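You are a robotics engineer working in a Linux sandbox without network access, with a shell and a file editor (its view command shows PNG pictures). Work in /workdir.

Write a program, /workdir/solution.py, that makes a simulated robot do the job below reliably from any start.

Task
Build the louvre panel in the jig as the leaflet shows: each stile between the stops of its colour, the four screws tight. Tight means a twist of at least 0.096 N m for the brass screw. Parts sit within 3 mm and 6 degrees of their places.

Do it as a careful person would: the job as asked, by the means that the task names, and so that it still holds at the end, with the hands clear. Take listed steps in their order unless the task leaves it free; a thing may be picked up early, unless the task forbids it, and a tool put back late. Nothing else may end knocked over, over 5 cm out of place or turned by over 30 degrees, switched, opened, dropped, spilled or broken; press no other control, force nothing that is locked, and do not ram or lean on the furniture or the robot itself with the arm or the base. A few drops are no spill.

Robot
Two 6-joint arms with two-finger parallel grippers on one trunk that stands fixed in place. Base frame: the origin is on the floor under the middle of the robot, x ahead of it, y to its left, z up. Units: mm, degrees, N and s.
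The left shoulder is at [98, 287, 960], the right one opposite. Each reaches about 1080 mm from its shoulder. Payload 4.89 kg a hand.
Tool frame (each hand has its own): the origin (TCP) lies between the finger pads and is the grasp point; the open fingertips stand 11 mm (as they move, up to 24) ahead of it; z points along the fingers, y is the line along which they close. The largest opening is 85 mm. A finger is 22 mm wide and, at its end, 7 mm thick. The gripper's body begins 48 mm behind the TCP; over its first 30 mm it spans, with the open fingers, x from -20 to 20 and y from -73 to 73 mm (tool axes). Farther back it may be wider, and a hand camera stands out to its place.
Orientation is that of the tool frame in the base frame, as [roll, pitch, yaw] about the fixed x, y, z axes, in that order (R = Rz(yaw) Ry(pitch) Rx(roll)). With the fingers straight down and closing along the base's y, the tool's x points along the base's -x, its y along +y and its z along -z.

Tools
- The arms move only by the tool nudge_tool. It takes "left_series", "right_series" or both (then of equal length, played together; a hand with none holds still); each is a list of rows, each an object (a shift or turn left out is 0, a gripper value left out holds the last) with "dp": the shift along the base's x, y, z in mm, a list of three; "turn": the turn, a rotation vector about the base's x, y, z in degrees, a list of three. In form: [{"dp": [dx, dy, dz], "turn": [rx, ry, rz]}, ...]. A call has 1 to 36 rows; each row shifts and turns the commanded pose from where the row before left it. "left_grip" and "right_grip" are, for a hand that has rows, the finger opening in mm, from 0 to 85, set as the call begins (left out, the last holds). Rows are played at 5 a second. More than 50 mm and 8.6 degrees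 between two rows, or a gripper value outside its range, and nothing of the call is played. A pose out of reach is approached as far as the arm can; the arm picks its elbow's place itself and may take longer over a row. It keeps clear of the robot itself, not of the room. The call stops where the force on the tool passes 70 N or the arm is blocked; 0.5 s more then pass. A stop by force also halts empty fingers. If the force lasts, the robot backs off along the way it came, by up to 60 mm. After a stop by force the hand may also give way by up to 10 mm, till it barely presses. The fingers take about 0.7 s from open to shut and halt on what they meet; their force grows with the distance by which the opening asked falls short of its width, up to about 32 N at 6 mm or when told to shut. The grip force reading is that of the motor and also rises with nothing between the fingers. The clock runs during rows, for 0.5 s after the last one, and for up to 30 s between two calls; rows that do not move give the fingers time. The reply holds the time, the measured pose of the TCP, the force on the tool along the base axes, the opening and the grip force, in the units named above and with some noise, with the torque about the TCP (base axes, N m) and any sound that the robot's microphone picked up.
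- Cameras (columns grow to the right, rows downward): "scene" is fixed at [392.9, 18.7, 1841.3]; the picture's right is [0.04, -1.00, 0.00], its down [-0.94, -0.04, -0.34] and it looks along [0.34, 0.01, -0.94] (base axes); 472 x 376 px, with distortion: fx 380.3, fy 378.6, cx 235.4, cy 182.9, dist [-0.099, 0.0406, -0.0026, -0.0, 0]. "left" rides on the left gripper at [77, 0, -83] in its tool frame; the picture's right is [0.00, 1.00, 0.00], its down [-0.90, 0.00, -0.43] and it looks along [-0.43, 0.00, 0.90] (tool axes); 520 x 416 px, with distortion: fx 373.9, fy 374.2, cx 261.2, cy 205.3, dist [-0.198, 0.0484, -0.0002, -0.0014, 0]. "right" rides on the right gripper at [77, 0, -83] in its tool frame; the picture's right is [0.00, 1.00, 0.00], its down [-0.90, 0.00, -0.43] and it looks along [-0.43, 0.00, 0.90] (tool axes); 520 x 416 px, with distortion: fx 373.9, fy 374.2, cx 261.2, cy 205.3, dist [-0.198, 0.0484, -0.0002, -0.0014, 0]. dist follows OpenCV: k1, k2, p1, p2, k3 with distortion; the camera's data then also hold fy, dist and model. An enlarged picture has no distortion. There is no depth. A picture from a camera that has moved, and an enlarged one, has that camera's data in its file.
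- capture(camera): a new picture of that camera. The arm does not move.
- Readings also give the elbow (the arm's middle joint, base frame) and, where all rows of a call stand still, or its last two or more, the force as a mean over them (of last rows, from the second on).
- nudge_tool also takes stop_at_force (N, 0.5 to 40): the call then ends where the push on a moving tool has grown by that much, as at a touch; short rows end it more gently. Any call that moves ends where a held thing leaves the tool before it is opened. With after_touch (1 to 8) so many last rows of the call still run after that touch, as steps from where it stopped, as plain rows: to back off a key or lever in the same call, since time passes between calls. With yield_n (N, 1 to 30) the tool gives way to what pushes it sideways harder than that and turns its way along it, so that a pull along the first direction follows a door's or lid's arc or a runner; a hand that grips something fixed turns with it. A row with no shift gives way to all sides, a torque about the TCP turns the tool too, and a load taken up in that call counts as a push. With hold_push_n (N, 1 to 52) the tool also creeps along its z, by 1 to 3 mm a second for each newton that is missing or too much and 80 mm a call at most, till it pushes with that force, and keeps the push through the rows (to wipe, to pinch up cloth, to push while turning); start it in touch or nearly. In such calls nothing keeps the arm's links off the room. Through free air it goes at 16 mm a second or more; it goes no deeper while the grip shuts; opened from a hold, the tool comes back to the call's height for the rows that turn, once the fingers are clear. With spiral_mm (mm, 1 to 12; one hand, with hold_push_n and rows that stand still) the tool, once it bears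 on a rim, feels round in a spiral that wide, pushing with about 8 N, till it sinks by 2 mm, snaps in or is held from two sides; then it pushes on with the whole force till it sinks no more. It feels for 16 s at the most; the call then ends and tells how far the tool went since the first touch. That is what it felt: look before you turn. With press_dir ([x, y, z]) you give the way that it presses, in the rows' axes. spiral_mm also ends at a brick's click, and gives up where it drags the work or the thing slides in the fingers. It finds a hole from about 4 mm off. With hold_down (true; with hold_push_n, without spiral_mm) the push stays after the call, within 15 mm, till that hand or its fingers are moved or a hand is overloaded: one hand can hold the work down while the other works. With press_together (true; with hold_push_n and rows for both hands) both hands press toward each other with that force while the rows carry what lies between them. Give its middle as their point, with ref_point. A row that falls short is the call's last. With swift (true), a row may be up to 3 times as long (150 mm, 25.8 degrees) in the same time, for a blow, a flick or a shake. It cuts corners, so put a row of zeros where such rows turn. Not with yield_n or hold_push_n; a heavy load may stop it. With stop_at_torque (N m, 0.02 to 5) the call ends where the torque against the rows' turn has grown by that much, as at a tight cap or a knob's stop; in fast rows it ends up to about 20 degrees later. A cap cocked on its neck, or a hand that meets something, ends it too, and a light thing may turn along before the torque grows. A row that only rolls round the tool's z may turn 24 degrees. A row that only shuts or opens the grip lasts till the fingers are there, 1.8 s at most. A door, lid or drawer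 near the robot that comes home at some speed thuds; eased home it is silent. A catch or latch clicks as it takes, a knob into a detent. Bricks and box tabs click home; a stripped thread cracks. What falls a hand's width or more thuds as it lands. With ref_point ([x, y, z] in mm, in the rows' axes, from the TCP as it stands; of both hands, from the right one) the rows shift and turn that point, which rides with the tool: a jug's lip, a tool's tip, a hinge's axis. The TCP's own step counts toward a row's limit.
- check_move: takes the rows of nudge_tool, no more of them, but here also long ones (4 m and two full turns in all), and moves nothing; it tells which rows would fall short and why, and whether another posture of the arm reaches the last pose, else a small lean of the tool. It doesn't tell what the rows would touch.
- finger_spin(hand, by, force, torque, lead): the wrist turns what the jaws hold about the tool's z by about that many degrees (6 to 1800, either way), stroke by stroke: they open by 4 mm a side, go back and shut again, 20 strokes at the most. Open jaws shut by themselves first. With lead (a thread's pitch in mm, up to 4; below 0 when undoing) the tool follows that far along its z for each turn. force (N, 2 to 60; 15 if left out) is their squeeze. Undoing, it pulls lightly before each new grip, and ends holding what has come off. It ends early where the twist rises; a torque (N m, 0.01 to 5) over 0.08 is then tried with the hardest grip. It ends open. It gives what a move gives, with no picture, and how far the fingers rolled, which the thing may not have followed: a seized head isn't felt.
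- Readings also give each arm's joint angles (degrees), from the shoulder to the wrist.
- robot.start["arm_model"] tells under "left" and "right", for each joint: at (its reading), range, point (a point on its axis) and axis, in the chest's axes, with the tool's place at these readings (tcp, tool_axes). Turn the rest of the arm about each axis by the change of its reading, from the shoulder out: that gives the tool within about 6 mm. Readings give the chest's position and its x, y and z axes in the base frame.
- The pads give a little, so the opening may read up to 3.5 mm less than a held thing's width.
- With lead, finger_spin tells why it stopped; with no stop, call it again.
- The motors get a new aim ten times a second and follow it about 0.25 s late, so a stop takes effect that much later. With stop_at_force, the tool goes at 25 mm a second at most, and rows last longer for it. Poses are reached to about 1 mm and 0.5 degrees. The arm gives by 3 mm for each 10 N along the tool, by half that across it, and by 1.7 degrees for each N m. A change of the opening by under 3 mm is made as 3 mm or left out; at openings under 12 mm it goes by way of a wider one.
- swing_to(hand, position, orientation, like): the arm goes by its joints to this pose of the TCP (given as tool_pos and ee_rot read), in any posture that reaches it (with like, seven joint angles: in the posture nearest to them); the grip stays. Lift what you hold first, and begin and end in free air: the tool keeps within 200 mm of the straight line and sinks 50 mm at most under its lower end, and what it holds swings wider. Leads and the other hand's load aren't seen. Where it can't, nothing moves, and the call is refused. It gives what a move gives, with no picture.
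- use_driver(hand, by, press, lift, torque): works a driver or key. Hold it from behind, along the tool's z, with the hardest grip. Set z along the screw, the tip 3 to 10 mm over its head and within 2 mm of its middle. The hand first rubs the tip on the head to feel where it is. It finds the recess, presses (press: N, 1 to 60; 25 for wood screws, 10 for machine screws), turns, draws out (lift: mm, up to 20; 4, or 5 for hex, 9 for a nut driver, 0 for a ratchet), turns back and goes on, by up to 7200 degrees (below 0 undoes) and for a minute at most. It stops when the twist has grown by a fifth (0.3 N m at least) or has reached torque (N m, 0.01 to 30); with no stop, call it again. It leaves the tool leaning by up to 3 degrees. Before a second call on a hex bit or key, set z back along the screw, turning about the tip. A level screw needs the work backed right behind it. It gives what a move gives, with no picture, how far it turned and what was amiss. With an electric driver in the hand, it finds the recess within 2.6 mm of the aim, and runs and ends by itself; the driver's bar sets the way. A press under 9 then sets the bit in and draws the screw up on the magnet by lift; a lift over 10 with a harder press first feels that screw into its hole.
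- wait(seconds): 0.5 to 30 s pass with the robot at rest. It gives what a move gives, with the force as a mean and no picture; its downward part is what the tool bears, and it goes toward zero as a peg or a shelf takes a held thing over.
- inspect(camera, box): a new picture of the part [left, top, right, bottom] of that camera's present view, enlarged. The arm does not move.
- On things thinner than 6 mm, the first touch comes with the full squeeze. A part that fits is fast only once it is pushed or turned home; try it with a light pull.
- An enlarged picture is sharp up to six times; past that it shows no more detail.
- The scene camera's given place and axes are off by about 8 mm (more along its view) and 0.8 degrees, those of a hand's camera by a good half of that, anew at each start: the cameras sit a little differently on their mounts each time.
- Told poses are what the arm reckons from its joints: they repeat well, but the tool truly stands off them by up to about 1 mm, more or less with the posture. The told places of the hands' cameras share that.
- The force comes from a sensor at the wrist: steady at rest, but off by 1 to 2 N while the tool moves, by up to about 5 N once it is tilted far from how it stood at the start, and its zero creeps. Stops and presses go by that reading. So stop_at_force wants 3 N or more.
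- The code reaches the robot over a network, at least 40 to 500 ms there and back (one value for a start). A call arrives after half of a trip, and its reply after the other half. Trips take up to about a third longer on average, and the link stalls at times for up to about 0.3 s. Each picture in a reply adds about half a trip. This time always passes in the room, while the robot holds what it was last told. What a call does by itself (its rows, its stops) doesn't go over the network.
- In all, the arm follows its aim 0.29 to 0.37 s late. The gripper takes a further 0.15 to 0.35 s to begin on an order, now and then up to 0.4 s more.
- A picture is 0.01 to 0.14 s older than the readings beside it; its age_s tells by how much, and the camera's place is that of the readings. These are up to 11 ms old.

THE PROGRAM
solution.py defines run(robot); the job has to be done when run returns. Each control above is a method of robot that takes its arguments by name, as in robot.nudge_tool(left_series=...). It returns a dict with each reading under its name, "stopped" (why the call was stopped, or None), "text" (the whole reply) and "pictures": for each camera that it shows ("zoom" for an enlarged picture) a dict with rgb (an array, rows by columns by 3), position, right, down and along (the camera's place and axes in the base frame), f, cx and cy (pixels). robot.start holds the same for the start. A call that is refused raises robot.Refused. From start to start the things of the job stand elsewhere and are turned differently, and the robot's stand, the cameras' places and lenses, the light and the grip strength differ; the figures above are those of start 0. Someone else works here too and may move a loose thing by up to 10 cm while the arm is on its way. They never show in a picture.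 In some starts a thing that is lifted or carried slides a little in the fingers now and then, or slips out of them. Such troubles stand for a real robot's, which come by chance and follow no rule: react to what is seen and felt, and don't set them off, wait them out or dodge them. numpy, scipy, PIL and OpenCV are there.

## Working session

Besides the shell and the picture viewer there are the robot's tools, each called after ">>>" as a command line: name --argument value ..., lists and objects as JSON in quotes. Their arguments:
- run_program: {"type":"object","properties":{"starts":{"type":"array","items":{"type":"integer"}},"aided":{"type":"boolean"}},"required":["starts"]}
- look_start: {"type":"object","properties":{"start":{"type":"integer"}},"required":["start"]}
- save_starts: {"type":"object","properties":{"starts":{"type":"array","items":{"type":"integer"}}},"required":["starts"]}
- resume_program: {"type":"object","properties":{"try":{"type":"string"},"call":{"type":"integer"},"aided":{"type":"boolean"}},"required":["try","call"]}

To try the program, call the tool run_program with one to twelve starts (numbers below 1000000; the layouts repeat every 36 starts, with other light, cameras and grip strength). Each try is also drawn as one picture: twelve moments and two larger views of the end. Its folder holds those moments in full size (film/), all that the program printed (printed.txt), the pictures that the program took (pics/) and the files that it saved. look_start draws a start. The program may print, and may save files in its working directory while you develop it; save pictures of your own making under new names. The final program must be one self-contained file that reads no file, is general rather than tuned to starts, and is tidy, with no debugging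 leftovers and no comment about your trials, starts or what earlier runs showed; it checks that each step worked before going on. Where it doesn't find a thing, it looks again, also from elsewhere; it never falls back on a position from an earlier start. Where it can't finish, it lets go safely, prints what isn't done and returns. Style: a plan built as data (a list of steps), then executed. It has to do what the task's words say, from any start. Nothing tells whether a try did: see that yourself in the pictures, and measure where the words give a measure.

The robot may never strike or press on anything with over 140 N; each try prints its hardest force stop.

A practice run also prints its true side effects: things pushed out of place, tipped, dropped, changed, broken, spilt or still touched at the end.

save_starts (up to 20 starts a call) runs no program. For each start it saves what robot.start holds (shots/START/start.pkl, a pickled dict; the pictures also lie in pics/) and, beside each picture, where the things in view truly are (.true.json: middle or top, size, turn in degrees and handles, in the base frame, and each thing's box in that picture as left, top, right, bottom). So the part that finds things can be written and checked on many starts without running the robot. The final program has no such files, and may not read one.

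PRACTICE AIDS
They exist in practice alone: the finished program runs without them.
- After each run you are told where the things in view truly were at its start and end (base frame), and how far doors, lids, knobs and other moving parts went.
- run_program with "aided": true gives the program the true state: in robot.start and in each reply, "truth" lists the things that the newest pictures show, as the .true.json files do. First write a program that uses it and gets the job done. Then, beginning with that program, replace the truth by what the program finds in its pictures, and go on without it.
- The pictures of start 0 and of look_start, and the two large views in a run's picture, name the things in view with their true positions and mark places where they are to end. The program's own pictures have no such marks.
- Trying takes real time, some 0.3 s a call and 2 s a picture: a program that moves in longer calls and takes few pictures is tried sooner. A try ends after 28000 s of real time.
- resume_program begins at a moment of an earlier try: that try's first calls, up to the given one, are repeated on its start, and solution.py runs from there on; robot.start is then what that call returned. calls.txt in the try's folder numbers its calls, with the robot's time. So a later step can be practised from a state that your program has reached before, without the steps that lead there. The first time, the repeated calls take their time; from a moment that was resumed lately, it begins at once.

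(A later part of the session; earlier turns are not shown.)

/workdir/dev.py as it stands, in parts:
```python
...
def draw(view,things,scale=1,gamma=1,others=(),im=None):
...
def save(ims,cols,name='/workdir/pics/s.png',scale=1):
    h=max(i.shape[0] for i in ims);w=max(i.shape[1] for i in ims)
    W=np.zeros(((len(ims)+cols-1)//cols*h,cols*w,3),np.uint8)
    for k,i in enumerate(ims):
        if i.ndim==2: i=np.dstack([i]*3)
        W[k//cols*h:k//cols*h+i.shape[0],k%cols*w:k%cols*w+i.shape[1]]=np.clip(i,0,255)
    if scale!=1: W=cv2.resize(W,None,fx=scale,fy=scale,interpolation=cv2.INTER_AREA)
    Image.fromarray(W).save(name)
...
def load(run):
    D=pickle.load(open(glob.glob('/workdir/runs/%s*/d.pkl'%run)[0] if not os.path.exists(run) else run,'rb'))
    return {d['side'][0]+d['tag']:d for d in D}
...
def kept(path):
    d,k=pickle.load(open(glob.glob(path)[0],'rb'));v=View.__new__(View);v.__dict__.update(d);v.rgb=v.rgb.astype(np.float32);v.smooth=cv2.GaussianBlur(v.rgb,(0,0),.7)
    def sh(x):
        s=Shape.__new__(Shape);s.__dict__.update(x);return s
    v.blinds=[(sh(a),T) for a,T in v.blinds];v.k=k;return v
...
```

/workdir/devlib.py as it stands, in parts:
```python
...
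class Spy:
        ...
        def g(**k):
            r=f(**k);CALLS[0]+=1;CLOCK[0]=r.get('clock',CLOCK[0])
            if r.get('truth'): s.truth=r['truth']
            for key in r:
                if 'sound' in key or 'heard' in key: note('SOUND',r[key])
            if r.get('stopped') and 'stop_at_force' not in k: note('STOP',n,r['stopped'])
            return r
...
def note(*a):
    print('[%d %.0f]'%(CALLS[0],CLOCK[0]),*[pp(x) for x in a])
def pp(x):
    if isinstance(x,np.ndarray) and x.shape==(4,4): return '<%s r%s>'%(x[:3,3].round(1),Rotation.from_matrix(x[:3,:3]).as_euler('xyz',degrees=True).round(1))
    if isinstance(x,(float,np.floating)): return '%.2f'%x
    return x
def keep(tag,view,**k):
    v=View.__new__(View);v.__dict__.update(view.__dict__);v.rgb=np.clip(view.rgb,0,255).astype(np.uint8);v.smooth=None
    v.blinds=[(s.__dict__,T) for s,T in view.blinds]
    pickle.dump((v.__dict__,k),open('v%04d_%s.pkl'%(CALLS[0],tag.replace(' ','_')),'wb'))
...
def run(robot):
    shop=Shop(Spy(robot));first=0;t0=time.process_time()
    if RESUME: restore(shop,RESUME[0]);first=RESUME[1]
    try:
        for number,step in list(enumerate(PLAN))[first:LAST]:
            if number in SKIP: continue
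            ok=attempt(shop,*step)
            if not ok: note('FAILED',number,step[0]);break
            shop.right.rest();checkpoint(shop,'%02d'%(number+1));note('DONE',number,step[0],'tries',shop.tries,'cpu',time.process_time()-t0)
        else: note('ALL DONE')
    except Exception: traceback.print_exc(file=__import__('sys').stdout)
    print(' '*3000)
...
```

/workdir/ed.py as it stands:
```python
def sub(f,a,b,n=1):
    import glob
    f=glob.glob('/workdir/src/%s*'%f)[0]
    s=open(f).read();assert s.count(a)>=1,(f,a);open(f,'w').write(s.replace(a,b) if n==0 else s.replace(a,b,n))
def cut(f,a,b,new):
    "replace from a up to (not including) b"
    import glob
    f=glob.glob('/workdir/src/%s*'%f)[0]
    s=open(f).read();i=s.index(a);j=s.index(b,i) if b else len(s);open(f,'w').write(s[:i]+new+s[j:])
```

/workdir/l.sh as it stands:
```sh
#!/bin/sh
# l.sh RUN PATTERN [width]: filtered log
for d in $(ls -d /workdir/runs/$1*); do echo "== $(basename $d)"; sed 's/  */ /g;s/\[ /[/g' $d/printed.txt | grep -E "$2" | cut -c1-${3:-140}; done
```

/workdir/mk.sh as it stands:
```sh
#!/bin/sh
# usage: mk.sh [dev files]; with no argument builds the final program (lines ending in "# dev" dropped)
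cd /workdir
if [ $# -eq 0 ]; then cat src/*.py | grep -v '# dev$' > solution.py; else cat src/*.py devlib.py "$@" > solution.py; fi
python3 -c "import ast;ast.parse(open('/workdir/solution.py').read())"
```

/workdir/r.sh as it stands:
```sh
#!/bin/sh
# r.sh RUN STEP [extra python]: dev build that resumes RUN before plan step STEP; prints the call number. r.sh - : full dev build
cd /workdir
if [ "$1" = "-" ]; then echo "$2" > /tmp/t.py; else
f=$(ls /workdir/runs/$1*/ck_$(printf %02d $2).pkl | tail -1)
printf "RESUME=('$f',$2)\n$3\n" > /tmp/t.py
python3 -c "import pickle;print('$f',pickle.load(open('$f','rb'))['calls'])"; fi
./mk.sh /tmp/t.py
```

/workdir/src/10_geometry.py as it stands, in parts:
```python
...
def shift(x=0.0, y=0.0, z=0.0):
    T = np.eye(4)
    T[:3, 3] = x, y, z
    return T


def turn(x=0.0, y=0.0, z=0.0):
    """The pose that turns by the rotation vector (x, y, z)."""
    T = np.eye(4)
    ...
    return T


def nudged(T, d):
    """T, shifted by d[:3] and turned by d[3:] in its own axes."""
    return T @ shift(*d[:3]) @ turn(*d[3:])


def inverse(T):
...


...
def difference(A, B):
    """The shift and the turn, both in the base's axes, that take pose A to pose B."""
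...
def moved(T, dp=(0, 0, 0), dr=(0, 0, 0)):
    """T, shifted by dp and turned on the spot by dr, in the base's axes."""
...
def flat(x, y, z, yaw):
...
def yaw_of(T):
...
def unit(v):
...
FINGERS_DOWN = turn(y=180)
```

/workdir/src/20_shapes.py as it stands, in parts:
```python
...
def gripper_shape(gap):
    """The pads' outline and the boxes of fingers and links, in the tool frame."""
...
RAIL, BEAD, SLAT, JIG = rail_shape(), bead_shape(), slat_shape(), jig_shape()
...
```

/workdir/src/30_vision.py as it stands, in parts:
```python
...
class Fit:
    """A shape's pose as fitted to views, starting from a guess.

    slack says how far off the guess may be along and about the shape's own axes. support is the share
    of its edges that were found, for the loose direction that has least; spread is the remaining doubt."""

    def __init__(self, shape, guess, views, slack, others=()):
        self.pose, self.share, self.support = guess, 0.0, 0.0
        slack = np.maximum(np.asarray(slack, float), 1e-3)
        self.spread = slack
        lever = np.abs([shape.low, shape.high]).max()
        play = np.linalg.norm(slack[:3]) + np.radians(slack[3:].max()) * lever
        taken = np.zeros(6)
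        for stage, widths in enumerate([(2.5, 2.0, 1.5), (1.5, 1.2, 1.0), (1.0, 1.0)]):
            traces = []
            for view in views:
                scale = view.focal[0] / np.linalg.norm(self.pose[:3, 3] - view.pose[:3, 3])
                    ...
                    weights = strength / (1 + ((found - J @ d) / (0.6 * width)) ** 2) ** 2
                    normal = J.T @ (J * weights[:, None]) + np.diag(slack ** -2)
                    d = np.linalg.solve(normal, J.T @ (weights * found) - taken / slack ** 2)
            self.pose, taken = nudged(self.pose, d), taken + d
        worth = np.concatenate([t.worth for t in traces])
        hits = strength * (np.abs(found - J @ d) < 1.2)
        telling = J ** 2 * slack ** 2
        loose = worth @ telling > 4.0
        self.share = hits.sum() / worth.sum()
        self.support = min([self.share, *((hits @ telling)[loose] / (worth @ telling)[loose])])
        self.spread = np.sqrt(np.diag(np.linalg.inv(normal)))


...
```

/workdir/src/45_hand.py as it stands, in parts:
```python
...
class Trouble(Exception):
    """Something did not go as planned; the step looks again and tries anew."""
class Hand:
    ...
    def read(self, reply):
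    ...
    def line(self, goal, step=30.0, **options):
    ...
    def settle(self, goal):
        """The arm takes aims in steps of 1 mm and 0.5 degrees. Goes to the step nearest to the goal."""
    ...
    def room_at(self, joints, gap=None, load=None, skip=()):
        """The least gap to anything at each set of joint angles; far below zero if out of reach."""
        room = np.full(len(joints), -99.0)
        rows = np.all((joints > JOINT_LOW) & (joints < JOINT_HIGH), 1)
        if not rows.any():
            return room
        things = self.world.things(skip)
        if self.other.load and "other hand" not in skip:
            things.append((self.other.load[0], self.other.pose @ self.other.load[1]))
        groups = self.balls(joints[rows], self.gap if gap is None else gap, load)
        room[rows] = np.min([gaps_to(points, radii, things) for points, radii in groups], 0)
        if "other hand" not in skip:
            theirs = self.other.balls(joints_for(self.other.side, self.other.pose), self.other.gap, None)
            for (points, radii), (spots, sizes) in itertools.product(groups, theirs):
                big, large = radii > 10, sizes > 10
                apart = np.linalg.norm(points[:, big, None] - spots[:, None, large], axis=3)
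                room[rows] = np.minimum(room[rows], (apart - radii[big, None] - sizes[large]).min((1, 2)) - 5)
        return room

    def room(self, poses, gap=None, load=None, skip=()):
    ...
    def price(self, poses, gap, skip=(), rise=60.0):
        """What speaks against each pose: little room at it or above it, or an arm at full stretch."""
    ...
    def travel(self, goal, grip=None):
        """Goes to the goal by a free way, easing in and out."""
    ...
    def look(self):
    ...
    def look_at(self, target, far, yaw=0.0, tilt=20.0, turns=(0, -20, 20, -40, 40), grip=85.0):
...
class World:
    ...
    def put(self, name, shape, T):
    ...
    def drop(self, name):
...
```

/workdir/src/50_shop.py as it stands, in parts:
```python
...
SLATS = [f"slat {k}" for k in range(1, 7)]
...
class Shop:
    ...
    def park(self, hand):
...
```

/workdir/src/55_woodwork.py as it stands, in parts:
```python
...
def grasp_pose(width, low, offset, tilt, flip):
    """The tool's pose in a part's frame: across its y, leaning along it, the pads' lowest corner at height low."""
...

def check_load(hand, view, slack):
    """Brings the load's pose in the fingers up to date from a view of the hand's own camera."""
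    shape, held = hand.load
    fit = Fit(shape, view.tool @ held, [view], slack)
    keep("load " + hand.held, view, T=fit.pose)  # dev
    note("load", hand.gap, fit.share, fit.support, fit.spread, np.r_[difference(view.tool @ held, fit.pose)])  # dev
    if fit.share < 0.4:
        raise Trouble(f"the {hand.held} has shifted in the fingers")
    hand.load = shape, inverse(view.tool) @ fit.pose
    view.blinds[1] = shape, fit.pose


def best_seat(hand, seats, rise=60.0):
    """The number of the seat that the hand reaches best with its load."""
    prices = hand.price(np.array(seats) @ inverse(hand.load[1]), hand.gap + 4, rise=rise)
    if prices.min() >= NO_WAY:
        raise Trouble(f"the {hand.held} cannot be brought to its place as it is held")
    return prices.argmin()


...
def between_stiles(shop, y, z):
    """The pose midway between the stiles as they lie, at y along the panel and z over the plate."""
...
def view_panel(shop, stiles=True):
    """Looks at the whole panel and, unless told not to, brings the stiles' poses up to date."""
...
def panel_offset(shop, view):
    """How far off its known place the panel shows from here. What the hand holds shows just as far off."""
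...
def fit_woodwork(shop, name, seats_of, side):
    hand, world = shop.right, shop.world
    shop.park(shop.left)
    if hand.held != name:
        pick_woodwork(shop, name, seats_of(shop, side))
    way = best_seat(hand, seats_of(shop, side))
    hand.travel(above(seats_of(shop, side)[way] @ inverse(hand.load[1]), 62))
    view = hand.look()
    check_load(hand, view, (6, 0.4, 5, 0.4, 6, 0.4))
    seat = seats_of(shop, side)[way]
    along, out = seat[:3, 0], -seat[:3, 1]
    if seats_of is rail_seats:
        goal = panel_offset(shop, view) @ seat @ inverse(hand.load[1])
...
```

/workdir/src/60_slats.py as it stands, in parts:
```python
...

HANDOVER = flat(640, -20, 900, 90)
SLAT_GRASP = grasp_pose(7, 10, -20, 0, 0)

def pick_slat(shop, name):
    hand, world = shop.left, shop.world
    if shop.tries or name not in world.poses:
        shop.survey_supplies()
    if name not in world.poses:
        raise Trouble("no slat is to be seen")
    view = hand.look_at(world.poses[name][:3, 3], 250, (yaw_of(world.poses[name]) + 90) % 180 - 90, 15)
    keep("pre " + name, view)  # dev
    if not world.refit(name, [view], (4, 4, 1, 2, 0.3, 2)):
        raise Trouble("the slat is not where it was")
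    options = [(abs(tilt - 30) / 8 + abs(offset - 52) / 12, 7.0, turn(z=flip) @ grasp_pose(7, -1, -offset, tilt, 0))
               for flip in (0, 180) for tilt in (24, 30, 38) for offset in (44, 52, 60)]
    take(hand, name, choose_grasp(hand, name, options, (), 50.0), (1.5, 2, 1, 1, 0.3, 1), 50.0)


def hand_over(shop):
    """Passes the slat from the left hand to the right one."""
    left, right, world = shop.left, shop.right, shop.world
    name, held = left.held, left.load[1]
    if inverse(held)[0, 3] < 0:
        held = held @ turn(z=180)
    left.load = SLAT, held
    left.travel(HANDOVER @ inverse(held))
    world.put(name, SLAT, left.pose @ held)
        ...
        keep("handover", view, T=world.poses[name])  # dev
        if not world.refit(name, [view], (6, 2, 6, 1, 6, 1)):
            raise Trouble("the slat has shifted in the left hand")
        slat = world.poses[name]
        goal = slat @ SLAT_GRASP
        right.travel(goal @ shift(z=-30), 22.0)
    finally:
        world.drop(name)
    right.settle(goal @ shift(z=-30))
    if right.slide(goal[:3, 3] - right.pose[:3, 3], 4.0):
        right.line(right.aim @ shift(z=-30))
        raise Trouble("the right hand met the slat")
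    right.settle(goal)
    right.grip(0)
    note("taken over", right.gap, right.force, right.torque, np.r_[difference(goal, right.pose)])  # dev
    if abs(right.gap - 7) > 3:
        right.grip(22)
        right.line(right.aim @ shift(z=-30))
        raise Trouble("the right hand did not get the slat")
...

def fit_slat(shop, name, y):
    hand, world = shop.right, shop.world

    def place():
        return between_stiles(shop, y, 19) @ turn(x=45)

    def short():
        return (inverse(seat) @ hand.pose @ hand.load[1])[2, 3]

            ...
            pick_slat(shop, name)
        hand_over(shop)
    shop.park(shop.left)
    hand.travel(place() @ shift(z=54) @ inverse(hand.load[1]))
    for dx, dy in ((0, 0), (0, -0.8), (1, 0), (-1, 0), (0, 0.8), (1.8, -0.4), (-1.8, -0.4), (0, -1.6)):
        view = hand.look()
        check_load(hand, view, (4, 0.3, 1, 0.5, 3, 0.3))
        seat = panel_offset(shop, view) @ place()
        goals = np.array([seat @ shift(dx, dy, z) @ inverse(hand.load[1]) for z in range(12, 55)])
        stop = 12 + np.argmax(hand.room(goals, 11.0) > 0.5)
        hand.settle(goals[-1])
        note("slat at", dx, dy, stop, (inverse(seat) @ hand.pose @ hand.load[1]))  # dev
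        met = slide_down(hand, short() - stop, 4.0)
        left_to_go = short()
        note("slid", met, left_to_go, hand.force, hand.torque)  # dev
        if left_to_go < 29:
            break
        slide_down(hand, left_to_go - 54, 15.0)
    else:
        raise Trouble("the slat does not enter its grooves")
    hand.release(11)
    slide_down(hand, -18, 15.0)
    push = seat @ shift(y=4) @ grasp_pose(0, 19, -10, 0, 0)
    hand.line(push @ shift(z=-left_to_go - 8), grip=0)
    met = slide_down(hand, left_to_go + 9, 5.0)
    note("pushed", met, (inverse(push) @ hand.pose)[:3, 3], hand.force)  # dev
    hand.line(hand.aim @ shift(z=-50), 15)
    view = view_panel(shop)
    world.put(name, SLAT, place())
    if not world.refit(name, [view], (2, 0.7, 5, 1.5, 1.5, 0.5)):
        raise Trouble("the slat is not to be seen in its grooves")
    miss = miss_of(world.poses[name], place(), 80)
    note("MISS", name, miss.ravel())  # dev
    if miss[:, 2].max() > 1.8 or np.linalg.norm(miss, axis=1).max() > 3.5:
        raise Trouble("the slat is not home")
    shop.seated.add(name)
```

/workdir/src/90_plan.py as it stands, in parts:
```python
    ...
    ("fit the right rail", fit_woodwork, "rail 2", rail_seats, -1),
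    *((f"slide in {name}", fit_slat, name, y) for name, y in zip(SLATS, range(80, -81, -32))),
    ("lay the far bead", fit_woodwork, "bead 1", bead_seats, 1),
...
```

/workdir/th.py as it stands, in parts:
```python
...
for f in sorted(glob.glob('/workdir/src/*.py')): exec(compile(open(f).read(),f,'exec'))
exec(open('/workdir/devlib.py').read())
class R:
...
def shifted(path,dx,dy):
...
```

View /workdir/pics/s.png

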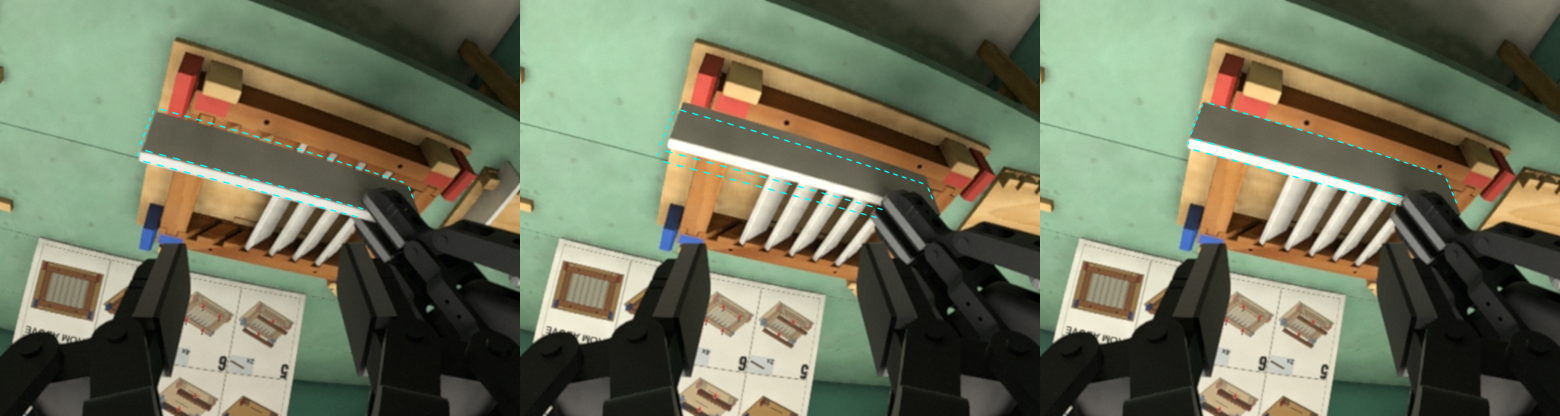

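```bash
cd /workdir && ./l.sh 028 ' load |refit slat . .*<.6[34]' 170 | sed -E 's/ load ([0-9.]+ [0-9.]+ [0-9.]+) \[[^]]*\]/ load \1/; s/<.*>//' ; ./l.sh 028_start32 'slid|slat at' 150 | head -24
```

```text
== 028_start21
[78 140] load 30.10 0.95 0.89 [0.15 0.06 0.16 -0.05 0.03 0.07]
[104 189] load 30.10 0.98 0.98 [0.09 -0. 0.49 0.07 0.02 -0.1 ]
[129 238] load 30.10 0.90 0.79 [-0.33 0.43 -0.54 -0.11 0.37 -0.09]
== 028_start32
[104 216] load 29.90 0.87 0.82 [-0.47 0. 0.36 0.31 -0.14 0.11]
[129 270] load 29.90 0.96 0.95 [0.51 -0.37 0.69 -0.14 0.15 -0.05]
[157 331] load 29.90 0.80 0.50 [-0.12 0.33 -2.24 -0.09 -0.29 0.2 ]
[182 385] load 29.90 0.93 0.76 [0.29 0.09 -0.23 -0.02 0.3 0.2 ]
[208 439] refit slat 1 1.00 1.00  [2.84 0.66 -2.46 0. -1.2 0.16]
[219 465] load 6.80 0.44 0.41 [0.48 0.16 0.25 -0.25 1.54 1.11]
[247 522] refit slat 2 0.99 0.96  [2.75 1.48 -1.81 0.19 -0.97 0.3 ]
[260 550] load 6.80 0.41 0.37 [0.64 0.14 0.21 -0.19 0.61 0.28]
[265 558] load 6.80 0.57 0.56 [0.07 -0.01 0.15 -0.12 -0.21 -0.31]
[292 614] refit slat 3 1.00 1.00  [2.8 0.34 -1.5 0.27 -0.97 0.19]
[302 639] load 6.80 0.47 0.45 [0.83 0.09 0.16 -0.19 0.39 0.15]
[307 648] load 6.80 0.57 0.55 [-0.04 -0.02 0.15 -0.12 0.09 -0.01]
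[312 657] load 6.80 0.54 0.21 [1.69 0.01 0.1 -0.08 -0.22 -0.28]
[339 713] refit slat 4 0.99 0.96  [3.15 1.71 -1.72 0.31 -1.3 0.11]
[348 737] load 6.80 0.52 0.52 [0.61 0.05 0.24 -0.25 0.71 0.44]
[375 793] refit slat 5 0.99 0.96  [2.71 1.07 -1.86 -0.09 -1.01 0.09]
[387 820] load 6.80 0.56 0.56 [0.78 -0. 0.12 -0.05 -0.43 -0.56]
[415 878] refit slat 6 0.43 0.42  [0.54 3.05 -3.54 -0.25 0.05 -0.07]
[420 884] refit slat 6 0.43 0.41  [0.46 2.73 -3.52 -0.22 0.01 -0.06]
[424 889] refit slat 6 0.44 0.43  [0.4 2.8 -3.49 -0.26 0.05 -0.09]
[428 894] refit slat 6 0.43 0.41  [0.36 2.77 -3.41 -0.26 -0.02 -0.11]
[432 899] refit slat 6 0.43 0.41  [0.45 2.73 -3.59 -0.21 0.02 -0.07]
[436 904] refit slat 6 0.43 0.42  [0.48 2.8 -3.6 -0.13 0. -0.04]
== 028_start32
[221 468] slat at 0 0 12 <[-0.4 -0.4 54.2] r[0.1 -0.1 -0.3]>
[222 472] slid False 10.89 [-2.6 1.2 2.3] [-0.33 -0.22 -0.32]
[231 489] DONE 7 slide in slat 1 tries 0 cpu 21.99
[261 552] slat at 0 0 12 <[0.5 -0.6 53.6] r[-0.3 0. -0.1]>
[262 555] slid True 36.77 [-3.2 1.8 2.3] [-0.4 -0.22 -0.29]
[266 560] slat at 0 -0.80 12 <[-0.1 -0.5 53.5] r[0.2 0.2 -0.1]>
[267 564] slid False 13.32 [-2.5 0.7 3. ] [-0.49 -0.21 -0.39]
[276 581] DONE 8 slide in slat 2 tries 0 cpu 22.76
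[303 641] slat at 0 0 12 <[0.2 -0.5 53.8] r[-0.3 0. 0.2]>
[304 644] slid True 32.40 [-2.8 2. 2.2] [-0.42 -0.2 -0.36]
[308 650] slat at 0 -0.80 12 <[0.1 -0.3 54. ] r[0.1 0.1 0.1]>
[309 653] slid True 32.32 [-3.2 1.3 2. ] [-0.34 -0.25 -0.43]
[313 658] slat at 1 0 12 <[1.1 0.1 53.5] r[0. -0.3 0.1]>
[314 662] slid False 12.11 [-2.7 1.4 2.4] [-0.45 -0.2 -0.36]
[323 679] DONE 9 slide in slat 3 tries 0 cpu 23.77
[349 738] slat at 0 0 12 <[-0.2 -0.1 53.7] r[-0.3 -0.1 0.2]>
[350 742] slid False 13.27 [-2.7 1.4 2.1] [-0.34 -0.25 -0.36]
[359 760] DONE 10 slide in slat 4 tries 0 cpu 24.41
[389 823] slat at 0 0 12 <[0.2 -0.1 53.5] r[-0.1 -0.1 0.1]>
[390 827] slid False 12.30 [-2.8 0.8 2.7] [-0.47 -0.22 -0.39]
[399 844] DONE 11 slide in slat 5 tries 0 cpu 25.11
slide in slat 6: the slat has shifted in the left hand
[415 878] TROUBLE slide in slat 6 the slat has shifted in the left hand None None
```

```bash
cd /workdir && python3 - <<'EOF'
from dev import *
ims=[]
for f in('v0219','v0260','v0312'):
    v=kept('runs/028_start32/%s*'%f);ims+=[cv2.resize(v.rgb,None,fx=2,fy=2,interpolation=cv2.INTER_CUBIC)[:800,370:670],draw(v,[(SLAT,v.k['T'])],2)[:800,370:670] if 0 else None]
    v.blinds=v.blinds[:1];ims[-1]=draw(v,[(SLAT,v.k['T'])],2)[:800,370:670]
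save(ims,6,scale=.85)
EOF
```

```text
(no output)
```

View /workdir/pics/s.png

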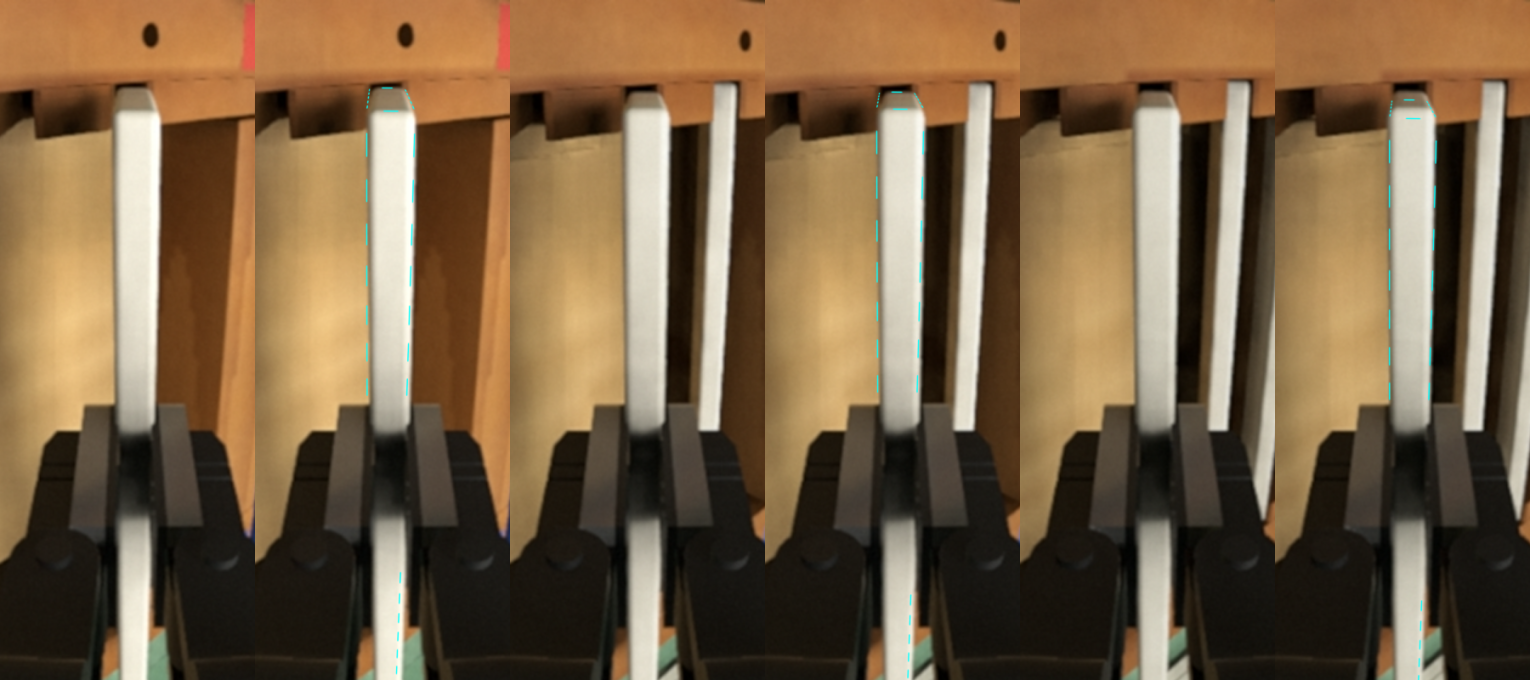

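```bash
cd /workdir && python3 - <<'EOF'
from ed import *
sub('30','''        self.pose, self.share, self.support = guess, 0.0, 0.0
''','''        self.pose, self.share, self.support, self.score = guess, 0.0, 0.0, -np.inf
''')
sub('30','''        self.share = hits.sum() / worth.sum()
''','''        self.share, self.score = hits.sum() / worth.sum(), 2 * hits.sum() - worth.sum()
''')
sub('30','''of its edges that were found, for the loose direction that has least; spread is the remaining doubt."""''',
'''of its edges that were found, for the loose direction that has least; score is the edges found less those
    missed; spread is the remaining doubt."""''')
cut('55','def check_load','def best_seat','''def fit_slid(shape, T, tool, views, slack):
    """The fit of a thing in the fingers of a tool at this pose. If need be, it is sought further down between the pads."""
    best = Fit(shape, T, views, slack)
    if min(best.share, best.support) < 0.75:
        across = tool[:3, 1]
        down = unit(across * across[2] - (0, 0, 1.001))
        for sag, swing in itertools.product((0, 5, 10, 15, 20), (0, -8, 8, -16, 16)):
            fit = Fit(shape, moved(tool, sag * down, swing * across) @ inverse(tool) @ T, views, slack)
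            if fit.share + fit.support > best.share + best.support + 0.05:
                best = fit
    return best


def check_load(hand, view, slack):
    """Brings the load's pose in the fingers up to date from a view of the hand's own camera."""
    shape, held = hand.load
    fit = fit_slid(shape, view.tool @ held, view.tool, [view], slack)
    keep("load " + hand.held, view, T=fit.pose)  # dev
    note("load", hand.gap, fit.share, fit.support, np.r_[difference(view.tool @ held, fit.pose)])  # dev
    if fit.share < 0.5:
        raise Trouble(f"the {hand.held} has shifted in the fingers")
    hand.load = shape, inverse(view.tool) @ fit.pose
    view.blinds[1] = shape, fit.pose


''')
cut('60','HANDOVER =','def pick_slat','''SLAT_GRASP = grasp_pose(7, 4, -20, 0, 0)
SLAT_SLACK = (6, 4, 6, 1, 5, 1)
HALF_TURNS = [np.eye(4), turn(x=180), turn(y=180), turn(z=180)]  # those that leave a slat as it is


''')
cut('60','def hand_over','''    right.settle(goal @ shift(z=-30))''','''def watch_load(hand, far, yaw, tilt):
    """The other hand's view of the slat in this hand, and the slat's pose in it."""
    guess = hand.pose @ hand.load[1]
    view = hand.other.look_at(guess[:3, 3], far, yaw, tilt, (0, 15, -15, 30, -30), grip=50.0)
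    view.blinds.append((gripper_shape(hand.gap), hand.pose))
    fit = fit_slid(SLAT, guess, hand.pose, [view], SLAT_SLACK)
    keep("watch", view, T=fit.pose)  # dev
    note("watch", fit.share, fit.support, np.r_[difference(np.eye(4), inverse(guess) @ fit.pose)])  # dev
    if fit.share < 0.55:
        raise Trouble(f"the slat has shifted in the {hand.side} hand")
    view.blinds.append((SLAT, fit.pose))
    return view, fit.pose


def meeting(shop):
    """Where over the jig to pass the slat on, and its pose in the left hand for that."""
    left, right = shop.left, shop.right
    helds = [T for T in (left.load[1] @ half for half in HALF_TURNS) if inverse(T)[0, 3] > 0]
    options = [(right.jig @ flat(x, y, 125, yaw) @ turn(x=roll), held)
               for x, y in ((-20, -20), (-50, 20)) for yaw in (90, 70, 110) for roll in range(-45, 46, 15) for held in helds]
    costs = np.arange(len(options)) * 0.01
    for hand, poses in ((left, [T @ inverse(held) for T, held in options]), (right, [T @ SLAT_GRASP for T, _ in options])):
        poses = np.array(poses)
        costs += hand.price(poses, 50.0) + 10 * (1 + poses[:, 2, 2]) ** 2
    note("meeting", costs.min(), options[costs.argmin()][0])  # dev
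    return options[costs.argmin()]


def hand_over(shop):
    """Passes the slat from the left hand to the right one."""
    left, right, name = shop.left, shop.right, shop.left.held
    shop.park(right)
    place, held = meeting(shop)
    left.load = SLAT, held
    left.travel(place @ inverse(held))
    _, slat = watch_load(left, 210, yaw_of(place) - 70, 45)
    left.load = SLAT, inverse(left.pose) @ slat
    goal = slat @ SLAT_GRASP
    right.travel(goal @ shift(z=-36), 22.0)
''')
sub('60','goal @ shift(z=-30))\n    if right.slide','goal @ shift(z=-36))\n    if right.slide')
sub('60','right.aim @ shift(z=-30)','right.aim @ shift(z=-36)',0)
cut('60','def fit_slat','''        goals = np.array''','''def sight_slat(shop):
    """Brings the slat's pose in the right hand up to date, as it shows against the panel.

    The left camera sees its face, and so how it has slid; the right one sees how it lies across its grooves."""
    hand = shop.right
    view, seen = watch_load(hand, 230, -90, 45)
    guess = hand.pose @ hand.load[1]
    (x, _, z), (_, pitch, _) = difference(np.eye(4), inverse(guess) @ inverse(panel_offset(shop, view)) @ seen)
    hand.load = SLAT, nudged(hand.load[1], (x, 0, z, 0, pitch, 0))
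    view = hand.look()
    fit = Fit(SLAT, view.tool @ hand.load[1], [view], (0, 0.5, 0, 0, 0, 0.3))
    keep("load slat", view, T=fit.pose)  # dev
    across = (inverse(fit.pose) @ panel_offset(shop, view) @ fit.pose)[1, 3]
    note("sight", np.array([x, z, pitch]), fit.share, np.r_[difference(np.eye(4), inverse(view.tool @ hand.load[1]) @ fit.pose)], across)  # dev
    hand.load = SLAT, inverse(view.tool) @ fit.pose
    return across


def fit_slat(shop, name, y):
    hand, world = shop.right, shop.world

    def place():
        return between_stiles(shop, y, 19) @ turn(x=45)

    def short():
        return (inverse(seat) @ hand.pose @ hand.load[1])[2, 3]

    if hand.held != name:
        if shop.left.held != name:
            shop.park(hand)
            pick_slat(shop, name)
        hand_over(shop)
    shop.park(shop.left)
    hand.travel(place() @ shift(z=66) @ inverse(hand.load[1]))
    for dx, dy in ((0, 0), (0, -0.8), (1, 0), (-1, 0), (0, 0.8), (1.8, -0.4), (-1.8, -0.4), (0, -1.6)):
        seat = place() @ shift(y=sight_slat(shop))
''')
sub('60','''        hand.settle(goals[-1])
''','''        hand.line(goals[-1], 6)
        hand.settle(goals[-1])
''')
sub('60','''    view = view_panel(shop)
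    world.put(name, SLAT, place())''','''    shop.park(shop.left)
    view = view_panel(shop)
    world.put(name, SLAT, place())''')
EOF
python3 - <<'EOF'
s=open('/workdir/devlib.py').read()
s=s.replace("if not ok: note('FAILED',number,step[0]);break","""if not ok:
                note('FAILED',number,step[0])
                if not GO_ON or number<5 or shop.left.held or shop.right.held: break
                shop.world.drop(step[2] if len(step)>2 else '')""").replace("SKIP=()","SKIP=();GO_ON=False")
open('/workdir/devlib.py','w').write(s)
EOF
cat > /tmp/t2.py <<'EOF'
exec(open('/workdir/th.py').read().split('import copy')[0])
for dx,dy in((0,0),(50,-150),(50,0),(0,-150)):
  shop=shifted('/workdir/runs/028_start32/ck_12.pkl',dx,dy);L=shop.left;r=shop.right;print('==',dx,dy)
  for y in(80,-48,-80):
    w=dict(shop.world.poses)
    for k in range(1,7):
        if 80-32*(k-1)<=y: shop.world.drop('slat %d'%k)
    seat=between_stiles(shop,y,19)@turn(x=45)
    for low in(10,4,0):
        goals=np.array([seat@shift(0,0,z)@grasp_pose(7,low,-20,0,0) for z in range(0,55)]);print(y,low,np.argmax(r.room(goals,11.)>.5),end=' | ')
    shop.world.poses=w
  print()
  for g in(grasp_pose(7,-1,-52,30,0),turn(x=90)@grasp_pose(38,-2.6,-52,30,0)):
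    shop.park(r);L.load=SLAT,inverse(g);L.gap=7 if abs(g[1,1])>.5 else 38
    place,held=meeting(shop);L.load=SLAT,held;L.travel(place@inverse(held));print(pp(L.pose))
    r.look_at(place[:3,3],210,yaw_of(place)-70,45,(0,15,-15,30,-30),grip=50.);r.travel(place@SLAT_GRASP@shift(z=-36),22.)
    L.load=None;print('room',r.room([place@SLAT_GRASP],22.));r.load=SLAT,inverse(SLAT_GRASP);r.gap=7;L.line(L.aim@shift(z=-60));shop.park(L)
    for y in(80,-80):
        r.travel(between_stiles(shop,y,19)@turn(x=45)@shift(z=66)@SLAT_GRASP);L.look_at((r.pose@r.load[1])[:3,3],230,-90,45,(0,15,-15,30,-30),grip=50.);shop.park(L)
    r.load=None
EOF
python3 /tmp/t2.py | cut -c1-170 | head -32
```

```text
== 0 0
80 10 0 | 80 4 0 | 80 0 0 | -48 10 13 | -48 4 19 | -48 0 23 | -80 10 26 | -80 4 32 | -80 0 36 | 
[399 0] meeting 0.25 <[757.9  30.1 877. ] r[ 0.  0. 90.]>
<[757.9  90.3 902.6] r[180.  30.  90.]>
   look right <[723.8  17.7 985.2] r[-180.    19.5 -160. ]> [ 24.  34.  75. 129.  91.   4.]
room [1.26]
   look left <[777.9 132.9 941.1] r[180.   19.5  90. ]> [  6.  38.  71. 111.  71. -84.]
   look left <[777.7 -27.1 941.1] r[180.   19.5  90. ]> [ 17.  47.  56. 109.  71. -72.]
[399 0] meeting 2.64 <[757.9  30.1 877. ] r[-45.   0. 110.]>
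<[752.7  91.5 893.1] r[-130.9   20.7  132.2]>
   look right <[730.1   6.8 985.2] r[-180.    19.5 -140. ]> [ 21.  34.  76. 128.  84. -18.]
room [57.74]
   look left <[777.9 132.9 941.1] r[180.   19.5  90. ]> [  6.  38.  71. 111.  71. -84.]
   look left <[777.7 -27.1 941.1] r[180.   19.5  90. ]> [ 17.  47.  56. 109.  71. -72.]
== 50 -150
80 10 0 | 80 4 0 | 80 0 0 | -48 10 13 | -48 4 19 | -48 0 23 | -80 10 26 | -80 4 32 | -80 0 36 | 
[399 0] meeting 0.25 <[ 807.9 -119.9  877. ] r[ 0.  0. 90.]>
<[807.9 -59.7 902.6] r[180.  30.  90.]>
   look right <[ 773.8 -132.3  985.2] r[-180.    19.5 -160. ]> [ 11.  31.  81. 131.  87.  -8.]
room [1.26]
   look left <[827.9 -17.1 941.1] r[180.   19.5  90. ]> [ 16.  55.  42. 102.  71. -73.]
   look left <[ 814.9 -178.8  941.1] r[180.   19.5 105. ]> [ 27.  72.  10.  95.  76. -47.]
[399 0] meeting 3.06 <[777.9 -79.9 877. ] r[-45.   0. 110.]>
<[772.7 -18.5 893.1] r[-130.9   20.7  132.2]>
   look right <[ 750.1 -103.2  985.2] r[-180.    19.5 -140. ]> [ 12.  29.  82. 129.  81. -27.]
room [57.74]
   look left <[827.9 -17.1 941.1] r[180.   19.5  90. ]> [ 16.  55.  42. 102.  71. -73.]
   look left <[ 814.9 -178.8  941.1] r[180.   19.5 105. ]> [ 27.  72.  10.  95.  76. -47.]
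== 50 0
80 10 0 | 80 4 0 | 80 0 0 | -48 10 13 | -48 4 19 | -48 0 23 | -80 10 26 | -80 4 32 | -80 0 36 | 
[399 0] meeting 0.25 <[807.9  30.1 877. ] r[ 0.  0. 90.]>
<[807.9  90.3 902.6] r[180.  30.  90.]>
```

```bash
cd /workdir && python3 - <<'EOF'
from ed import *
sub('60','''SLAT_GRASP = grasp_pose(7, 4, -20, 0, 0)
''','')
sub('60','''[T @ SLAT_GRASP for T, _ in options]''','''[T @ FINGERS_DOWN for T, _ in options]''')
sub('60','''def hand_over(shop):
    """Passes the slat from the left hand to the right one."""''','''def hand_over(shop, depth):
    """Passes the slat from the left hand to the right one, which grips it so deep."""''')
sub('60','''    goal = slat @ SLAT_GRASP
''','''    goals = np.array([slat @ grasp_pose(7, 19 - depth, offset, 0, 0) for offset in (-20, -26, -32, -38)])
    left.load, load = None, left.load
    goal = goals[np.minimum(right.room(goals, 22.0), 5).argmax()]
    left.load = load
''')
sub('60','def fit_slat(shop, name, y):','def fit_slat(shop, name, y, depth):')
sub('60','hand_over(shop)\n','hand_over(shop, depth)\n')
sub('90','''fit_slat, name, y) for name, y in zip(SLATS, range(80, -81, -32))),''','''fit_slat, name, y, 15 if y > -80 else 9) for name, y in zip(SLATS, range(80, -81, -32))),''')
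sub('60','''    left.load, load = None, left.load
    goal = goals[np.minimum(right.room(goals, 22.0), 5).argmax()]
    left.load = load
''','''    goal = goals[np.minimum(right.room(goals, 22.0, skip=("other load",)), 5).argmax()]
''')
sub('45','''if self.other.load and "other hand" not in skip:''','''if self.other.load and not {"other hand", "other load"} & set(skip):''')
EOF
./r.sh - "GO_ON=True;TRIES=3"
```

```text
(no output)
```

>>> run_program --starts '[33,25,17,22]' --aided true

```text
start 33: the program ran to its end; ended at 501 s after 286 calls; force stops 0; side effects: lv rail1 is still touched; picture: runs/029_start33/film.png
truly, at the start (base frame, mm): red-tipped stile middle [919.0, -312.0, 758.0], turned -1.0 degrees; louvre rail middle [803.0, -575.0, 758.0], turned -90.0 degrees; cover bead middle [845.0, -452.0, 754.0], turned -2.0 degrees; blue-tipped stile middle [820.0, -371.0, 758.0], turned -4.0 degrees; louvre rail middle [765.0, -659.0, 758.0], turned 113.0 degrees; cover bead middle [843.0, -514.0, 754.0], turned -2.0 degrees; louvre slat middle [760.0, 270.0, 767.0], turned 27.0 degrees; louvre slat middle [762.0, 238.0, 767.0], turned 27.0 degrees; louvre slat middle [763.0, 206.0, 767.0], turned 27.0 degrees; louvre slat middle [764.0, 174.0, 767.0], turned 27.0 degrees; louvre slat middle [765.0, 142.0, 767.0], turned 27.0 degrees; louvre slat middle [766.0, 110.0, 767.0], turned 27.0 degrees; brass screw middle [1020.0, 277.0, 743.0], turned -179.0 degrees; brass screw middle [904.0, 239.0, 756.0], turned -90.0 degrees; brass screw middle [903.0, 189.0, 756.0], turned -90.0 degrees; brass screw middle [926.0, 95.0, 743.0], turned 102.0 degrees
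truly, at the end (base frame, mm): red-tipped stile middle [738.0, -101.0, 770.0], turned -90.0 degrees; louvre rail middle [829.0, 20.0, 770.0], turned -90.0 degrees; cover bead middle [845.0, -452.0, 754.0], turned -2.0 degrees; blue-tipped stile middle [918.0, -100.0, 770.0], turned -90.0 degrees; louvre rail middle [821.0, -222.0, 831.0], turned 90.0 degrees; cover bead middle [843.0, -514.0, 754.0], turned -2.0 degrees; louvre slat middle [760.0, 270.0, 767.0], turned 27.0 degrees; louvre slat middle [762.0, 238.0, 767.0], turned 27.0 degrees; louvre slat middle [763.0, 206.0, 767.0], turned 27.0 degrees; louvre slat middle [764.0, 174.0, 767.0], turned 27.0 degrees; louvre slat middle [765.0, 142.0, 767.0], turned 27.0 degrees; louvre slat middle [766.0, 110.0, 767.0], turned 27.0 degrees; brass screw middle [1020.0, 277.0, 743.0], turned -179.0 degrees; brass screw middle [904.0, 239.0, 756.0], turned -90.0 degrees; brass screw middle [903.0, 189.0, 756.0], turned -90.0 degrees; brass screw middle [926.0, 95.0, 743.0], turned 102.0 degrees

start 25: the program ran to its end; ended at 263 s after 125 calls; force stops 0; side effects: none; picture: runs/029_start25/film.png
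truly, at the start (base frame, mm): red-tipped stile middle [841.0, -165.0, 758.0], turned -4.0 degrees; louvre rail middle [829.0, -441.0, 758.0], turned -90.0 degrees; cover bead middle [833.0, -296.0, 754.0], turned 4.0 degrees; blue-tipped stile middle [832.0, -221.0, 758.0], turned 1.0 degrees; louvre rail middle [780.0, -572.0, 758.0], turned 152.0 degrees; cover bead middle [837.0, -358.0, 754.0], turned 4.0 degrees; louvre slat middle [794.0, 435.0, 767.0], turned -90.0 degrees; louvre slat middle [788.0, 403.0, 767.0], turned -90.0 degrees; louvre slat middle [781.0, 372.0, 767.0], turned -90.0 degrees; louvre slat middle [774.0, 341.0, 767.0], turned -90.0 degrees; louvre slat middle [767.0, 310.0, 767.0], turned -90.0 degrees; louvre slat middle [761.0, 278.0, 767.0], turned -90.0 degrees; brass screw middle [962.0, 402.0, 756.0], turned -93.0 degrees; brass screw middle [960.0, 352.0, 756.0], turned -93.0 degrees; brass screw middle [957.0, 303.0, 756.0], turned -93.0 degrees; cross screwdriver middle [750.0, 586.0, 841.0], turned -18.0 degrees
truly, at the end (base frame, mm): red-tipped stile middle [738.0, 50.0, 770.0], turned -90.0 degrees; louvre rail middle [829.0, -441.0, 758.0], turned -90.0 degrees; cover bead middle [833.0, -296.0, 754.0], turned 4.0 degrees; blue-tipped stile middle [832.0, -221.0, 758.0], turned 1.0 degrees; louvre rail middle [780.0, -572.0, 758.0], turned 152.0 degrees; cover bead middle [837.0, -358.0, 754.0], turned 4.0 degrees; louvre slat middle [794.0, 435.0, 767.0], turned -90.0 degrees; louvre slat middle [788.0, 403.0, 767.0], turned -90.0 degrees; louvre slat middle [781.0, 372.0, 767.0], turned -90.0 degrees; louvre slat middle [774.0, 341.0, 767.0], turned -90.0 degrees; louvre slat middle [767.0, 310.0, 767.0], turned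 -90.0 degrees; louvre slat middle [761.0, 278.0, 767.0], turned -90.0 degrees; brass screw middle [962.0, 402.0, 756.0], turned -93.0 degrees; brass screw middle [960.0, 352.0, 756.0], turned -93.0 degrees; brass screw middle [957.0, 303.0, 756.0], turned -93.0 degrees; bead rest middle [835.0, -329.0, 745.0], turned -86.0 degrees

start 17: the program ran to its end; ended at 1348 s after 737 calls; force stops 0; side effects: none; picture: runs/029_start17/film.png
truly, at the start (base frame, mm): red-tipped stile middle [774.0, -264.0, 758.0], turned -7.0 degrees; louvre rail middle [798.0, -526.0, 758.0], turned -96.0 degrees; cover bead middle [845.0, -396.0, 754.0], turned 176.0 degrees; blue-tipped stile middle [783.0, -327.0, 758.0], turned 0.0 degrees; louvre rail middle [784.0, -597.0, 758.0], turned -102.0 degrees; cover bead middle [814.0, -448.0, 754.0], turned -5.0 degrees; louvre slat middle [739.0, 320.0, 767.0], turned 124.0 degrees; louvre slat middle [740.0, 288.0, 767.0], turned 124.0 degrees; louvre slat middle [741.0, 256.0, 767.0], turned 0.0 degrees; louvre slat middle [742.0, 224.0, 767.0], turned 124.0 degrees; louvre slat middle [743.0, 192.0, 767.0], turned 0.0 degrees; louvre slat middle [744.0, 160.0, 767.0], turned 124.0 degrees; brass screw middle [926.0, 392.0, 743.0], turned -40.0 degrees; brass screw middle [921.0, 246.0, 756.0], turned -84.0 degrees; brass screw middle [926.0, 197.0, 756.0], turned -84.0 degrees; brass screw middle [950.0, 19.0, 743.0], turned -33.0 degrees
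truly, at the end (base frame, mm): red-tipped stile middle [688.0, -50.0, 770.0], turned -90.0 degrees; louvre rail middle [778.0, -170.0, 770.0], turned 90.0 degrees; cover bead middle [789.0, -197.0, 787.0], turned -117.0 degrees; blue-tipped stile middle [868.0, -50.0, 770.0], turned -90.0 degrees; louvre rail middle [778.0, 70.0, 770.0], turned 90.0 degrees; cover bead middle [868.0, -50.0, 792.0], turned 90.0 degrees; louvre slat middle [779.0, -34.0, 771.0], turned -90.0 degrees; louvre slat middle [779.0, -66.0, 771.0], turned -90.0 degrees; louvre slat middle [778.0, 30.0, 771.0], turned -90.0 degrees; louvre slat middle [778.0, -2.0, 771.0], turned -90.0 degrees; louvre slat middle [779.0, -130.0, 771.0], turned -90.0 degrees; louvre slat middle [778.0, -98.0, 771.0], turned -90.0 degrees; brass screw middle [888.0, 236.0, 743.0], turned -90.0 degrees; brass screw middle [866.0, 14.0, 799.0], turned -170.0 degrees; electric cross screwdriver middle [770.0, 450.0, 899.0], turned 10.0 degrees; cross screwdriver middle [688.0, 437.0, 841.0], turned 10.0 degrees
truly, parts that move: way bar (green end pushed in: it drives in; red: o slides from -5 (shut) to 5 (open) mm: 5 at the start, 5 to 5 on the way, 5 at the end

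start 22: the program ran to its end; ended at 1327 s after 686 calls; force stops 0; side effects: lv slat5 is still touched; picture: runs/029_start22/film.png
truly, at the start (base frame, mm): red-tipped stile middle [771.0, -312.0, 758.0], turned 4.0 degrees; louvre rail middle [873.0, -640.0, 758.0], turned 20.0 degrees; cover bead middle [799.0, -168.0, 756.0], turned 179.0 degrees; blue-tipped stile middle [844.0, -382.0, 758.0], turned 0.0 degrees; louvre rail middle [705.0, -710.0, 758.0], turned -5.0 degrees; cover bead middle [919.0, -490.0, 752.0], turned -175.0 degrees; louvre slat middle [725.0, 293.0, 767.0], turned 0.0 degrees; louvre slat middle [728.0, 261.0, 767.0], turned 0.0 degrees; louvre slat middle [731.0, 230.0, 767.0], turned 0.0 degrees; louvre slat middle [734.0, 198.0, 767.0], turned 0.0 degrees; louvre slat middle [737.0, 166.0, 767.0], turned 0.0 degrees; louvre slat middle [740.0, 134.0, 767.0], turned 0.0 degrees; brass screw middle [893.0, 286.0, 756.0], turned -81.0 degrees; brass screw middle [901.0, 237.0, 756.0], turned -81.0 degrees; brass screw middle [909.0, 187.0, 756.0], turned -81.0 degrees; brass screw middle [917.0, 138.0, 756.0], turned -81.0 degrees
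truly, at the end (base frame, mm): red-tipped stile middle [688.0, -101.0, 770.0], turned -90.0 degrees; louvre rail middle [777.0, 20.0, 770.0], turned -90.0 degrees; cover bead middle [634.0, -525.0, 744.0], turned 90.0 degrees; blue-tipped stile middle [868.0, -101.0, 770.0], turned -90.0 degrees; louvre rail middle [777.0, -220.0, 770.0], turned -90.0 degrees; cover bead middle [919.0, -490.0, 752.0], turned -175.0 degrees; louvre slat middle [777.0, -116.0, 771.0], turned -90.0 degrees; louvre slat middle [778.0, -52.0, 771.0], turned -90.0 degrees; louvre slat middle [777.0, -84.0, 771.0], turned -90.0 degrees; louvre slat middle [778.0, -20.0, 771.0], turned -90.0 degrees; louvre slat middle [778.0, -148.0, 771.0], turned -90.0 degrees; louvre slat middle [778.0, -220.0, 807.0], turned -90.0 degrees; brass screw middle [893.0, 286.0, 756.0], turned -81.0 degrees; brass screw middle [901.0, 237.0, 756.0], turned -81.0 degrees; brass screw middle [909.0, 187.0, 756.0], turned -81.0 degrees; bead rest middle [783.0, -476.0, 745.0], turned -90.0 degrees
```

```bash
cd /workdir; ./l.sh 029 'TROUBLE|FAILED|STOP|SOUND|Error' 190 | sed 's/; the commanded.*//; s/None None//'
```

```text
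== 029_start17
[456 912] STOP nudge_tool stopped in row 3 (right hand): the held thing left the tool
[456 912] TROUBLE lay the far bead the bead 1 did not come up None stopped in row 3 (right hand): the held thing left the tool
[507 1009] STOP nudge_tool stopped in row 14 (right hand): the held thing left the tool
[507 1009] TROUBLE lay the near bead the right hand was held up on its way None stopped in row 14 (right hand): the held thing left the tool
[518 1025] TROUBLE lay the near bead the bead 2 is not to be seen 
[529 1043] TROUBLE lay the near bead the bead 2 is not to be seen 
[531 1046] FAILED 14 lay the near bead
[536 1057] TROUBLE stand screw 1 in its hole the screw hole is not to be seen 
[540 1061] TROUBLE stand screw 1 in its hole the screw hole is not to be seen 
[544 1065] TROUBLE stand screw 1 in its hole the screw hole is not to be seen 
[546 1068] FAILED 15 stand screw 1 in its hole
[610 1166] TROUBLE stand screw 2 in its hole the screw does not stand in its hole 
[664 1244] TROUBLE stand screw 2 in its hole the screw does not stand in its hole 
[703 1305] STOP nudge_tool stopped in row 9 (left hand): the held thing left the tool
[703 1305] TROUBLE stand screw 2 in its hole the left hand was held up on its way stopped in row 9 (left hand): the held thing left the tool
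[705 1307] FAILED 16 stand screw 2 in its hole
[709 1314] TROUBLE stand screw 3 in its hole the screw hole is not to be seen 
[713 1318] TROUBLE stand screw 3 in its hole the screw hole is not to be seen 
[717 1323] TROUBLE stand screw 3 in its hole the screw hole is not to be seen 
[719 1326] FAILED 17 stand screw 3 in its hole
[723 1330] TROUBLE stand screw 4 in its hole the screw hole is not to be seen 
[727 1334] TROUBLE stand screw 4 in its hole the screw hole is not to be seen 
[731 1339] TROUBLE stand screw 4 in its hole the screw hole is not to be seen 
[733 1342] FAILED 18 stand screw 4 in its hole
KeyError: 'screw 1'
== 029_start22
[528 1084] TROUBLE slide in slat 6 the slat does not enter its grooves 
[607 1206] TROUBLE slide in slat 6 the slat does not enter its grooves 
[684 1324] TROUBLE slide in slat 6 the slat does not enter its grooves 
[686 1326] FAILED 12 slide in slat 6
== 029_start25
[95 200] TROUBLE lay the blue stile there is no way to grip the blue stile 
[109 229] TROUBLE lay the blue stile there is no way to grip the blue stile 
[123 259] TROUBLE lay the blue stile there is no way to grip the blue stile 
[125 263] FAILED 4 lay the blue stile
== 029_start33
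[192 367] TROUBLE fit the right rail the rail 2 does not go down into its place 
[237 432] TROUBLE fit the right rail the rail 2 does not go down into its place 
[284 498] TROUBLE fit the right rail the rail 2 does not go down into its place 
[286 500] FAILED 6 fit the right rail
```

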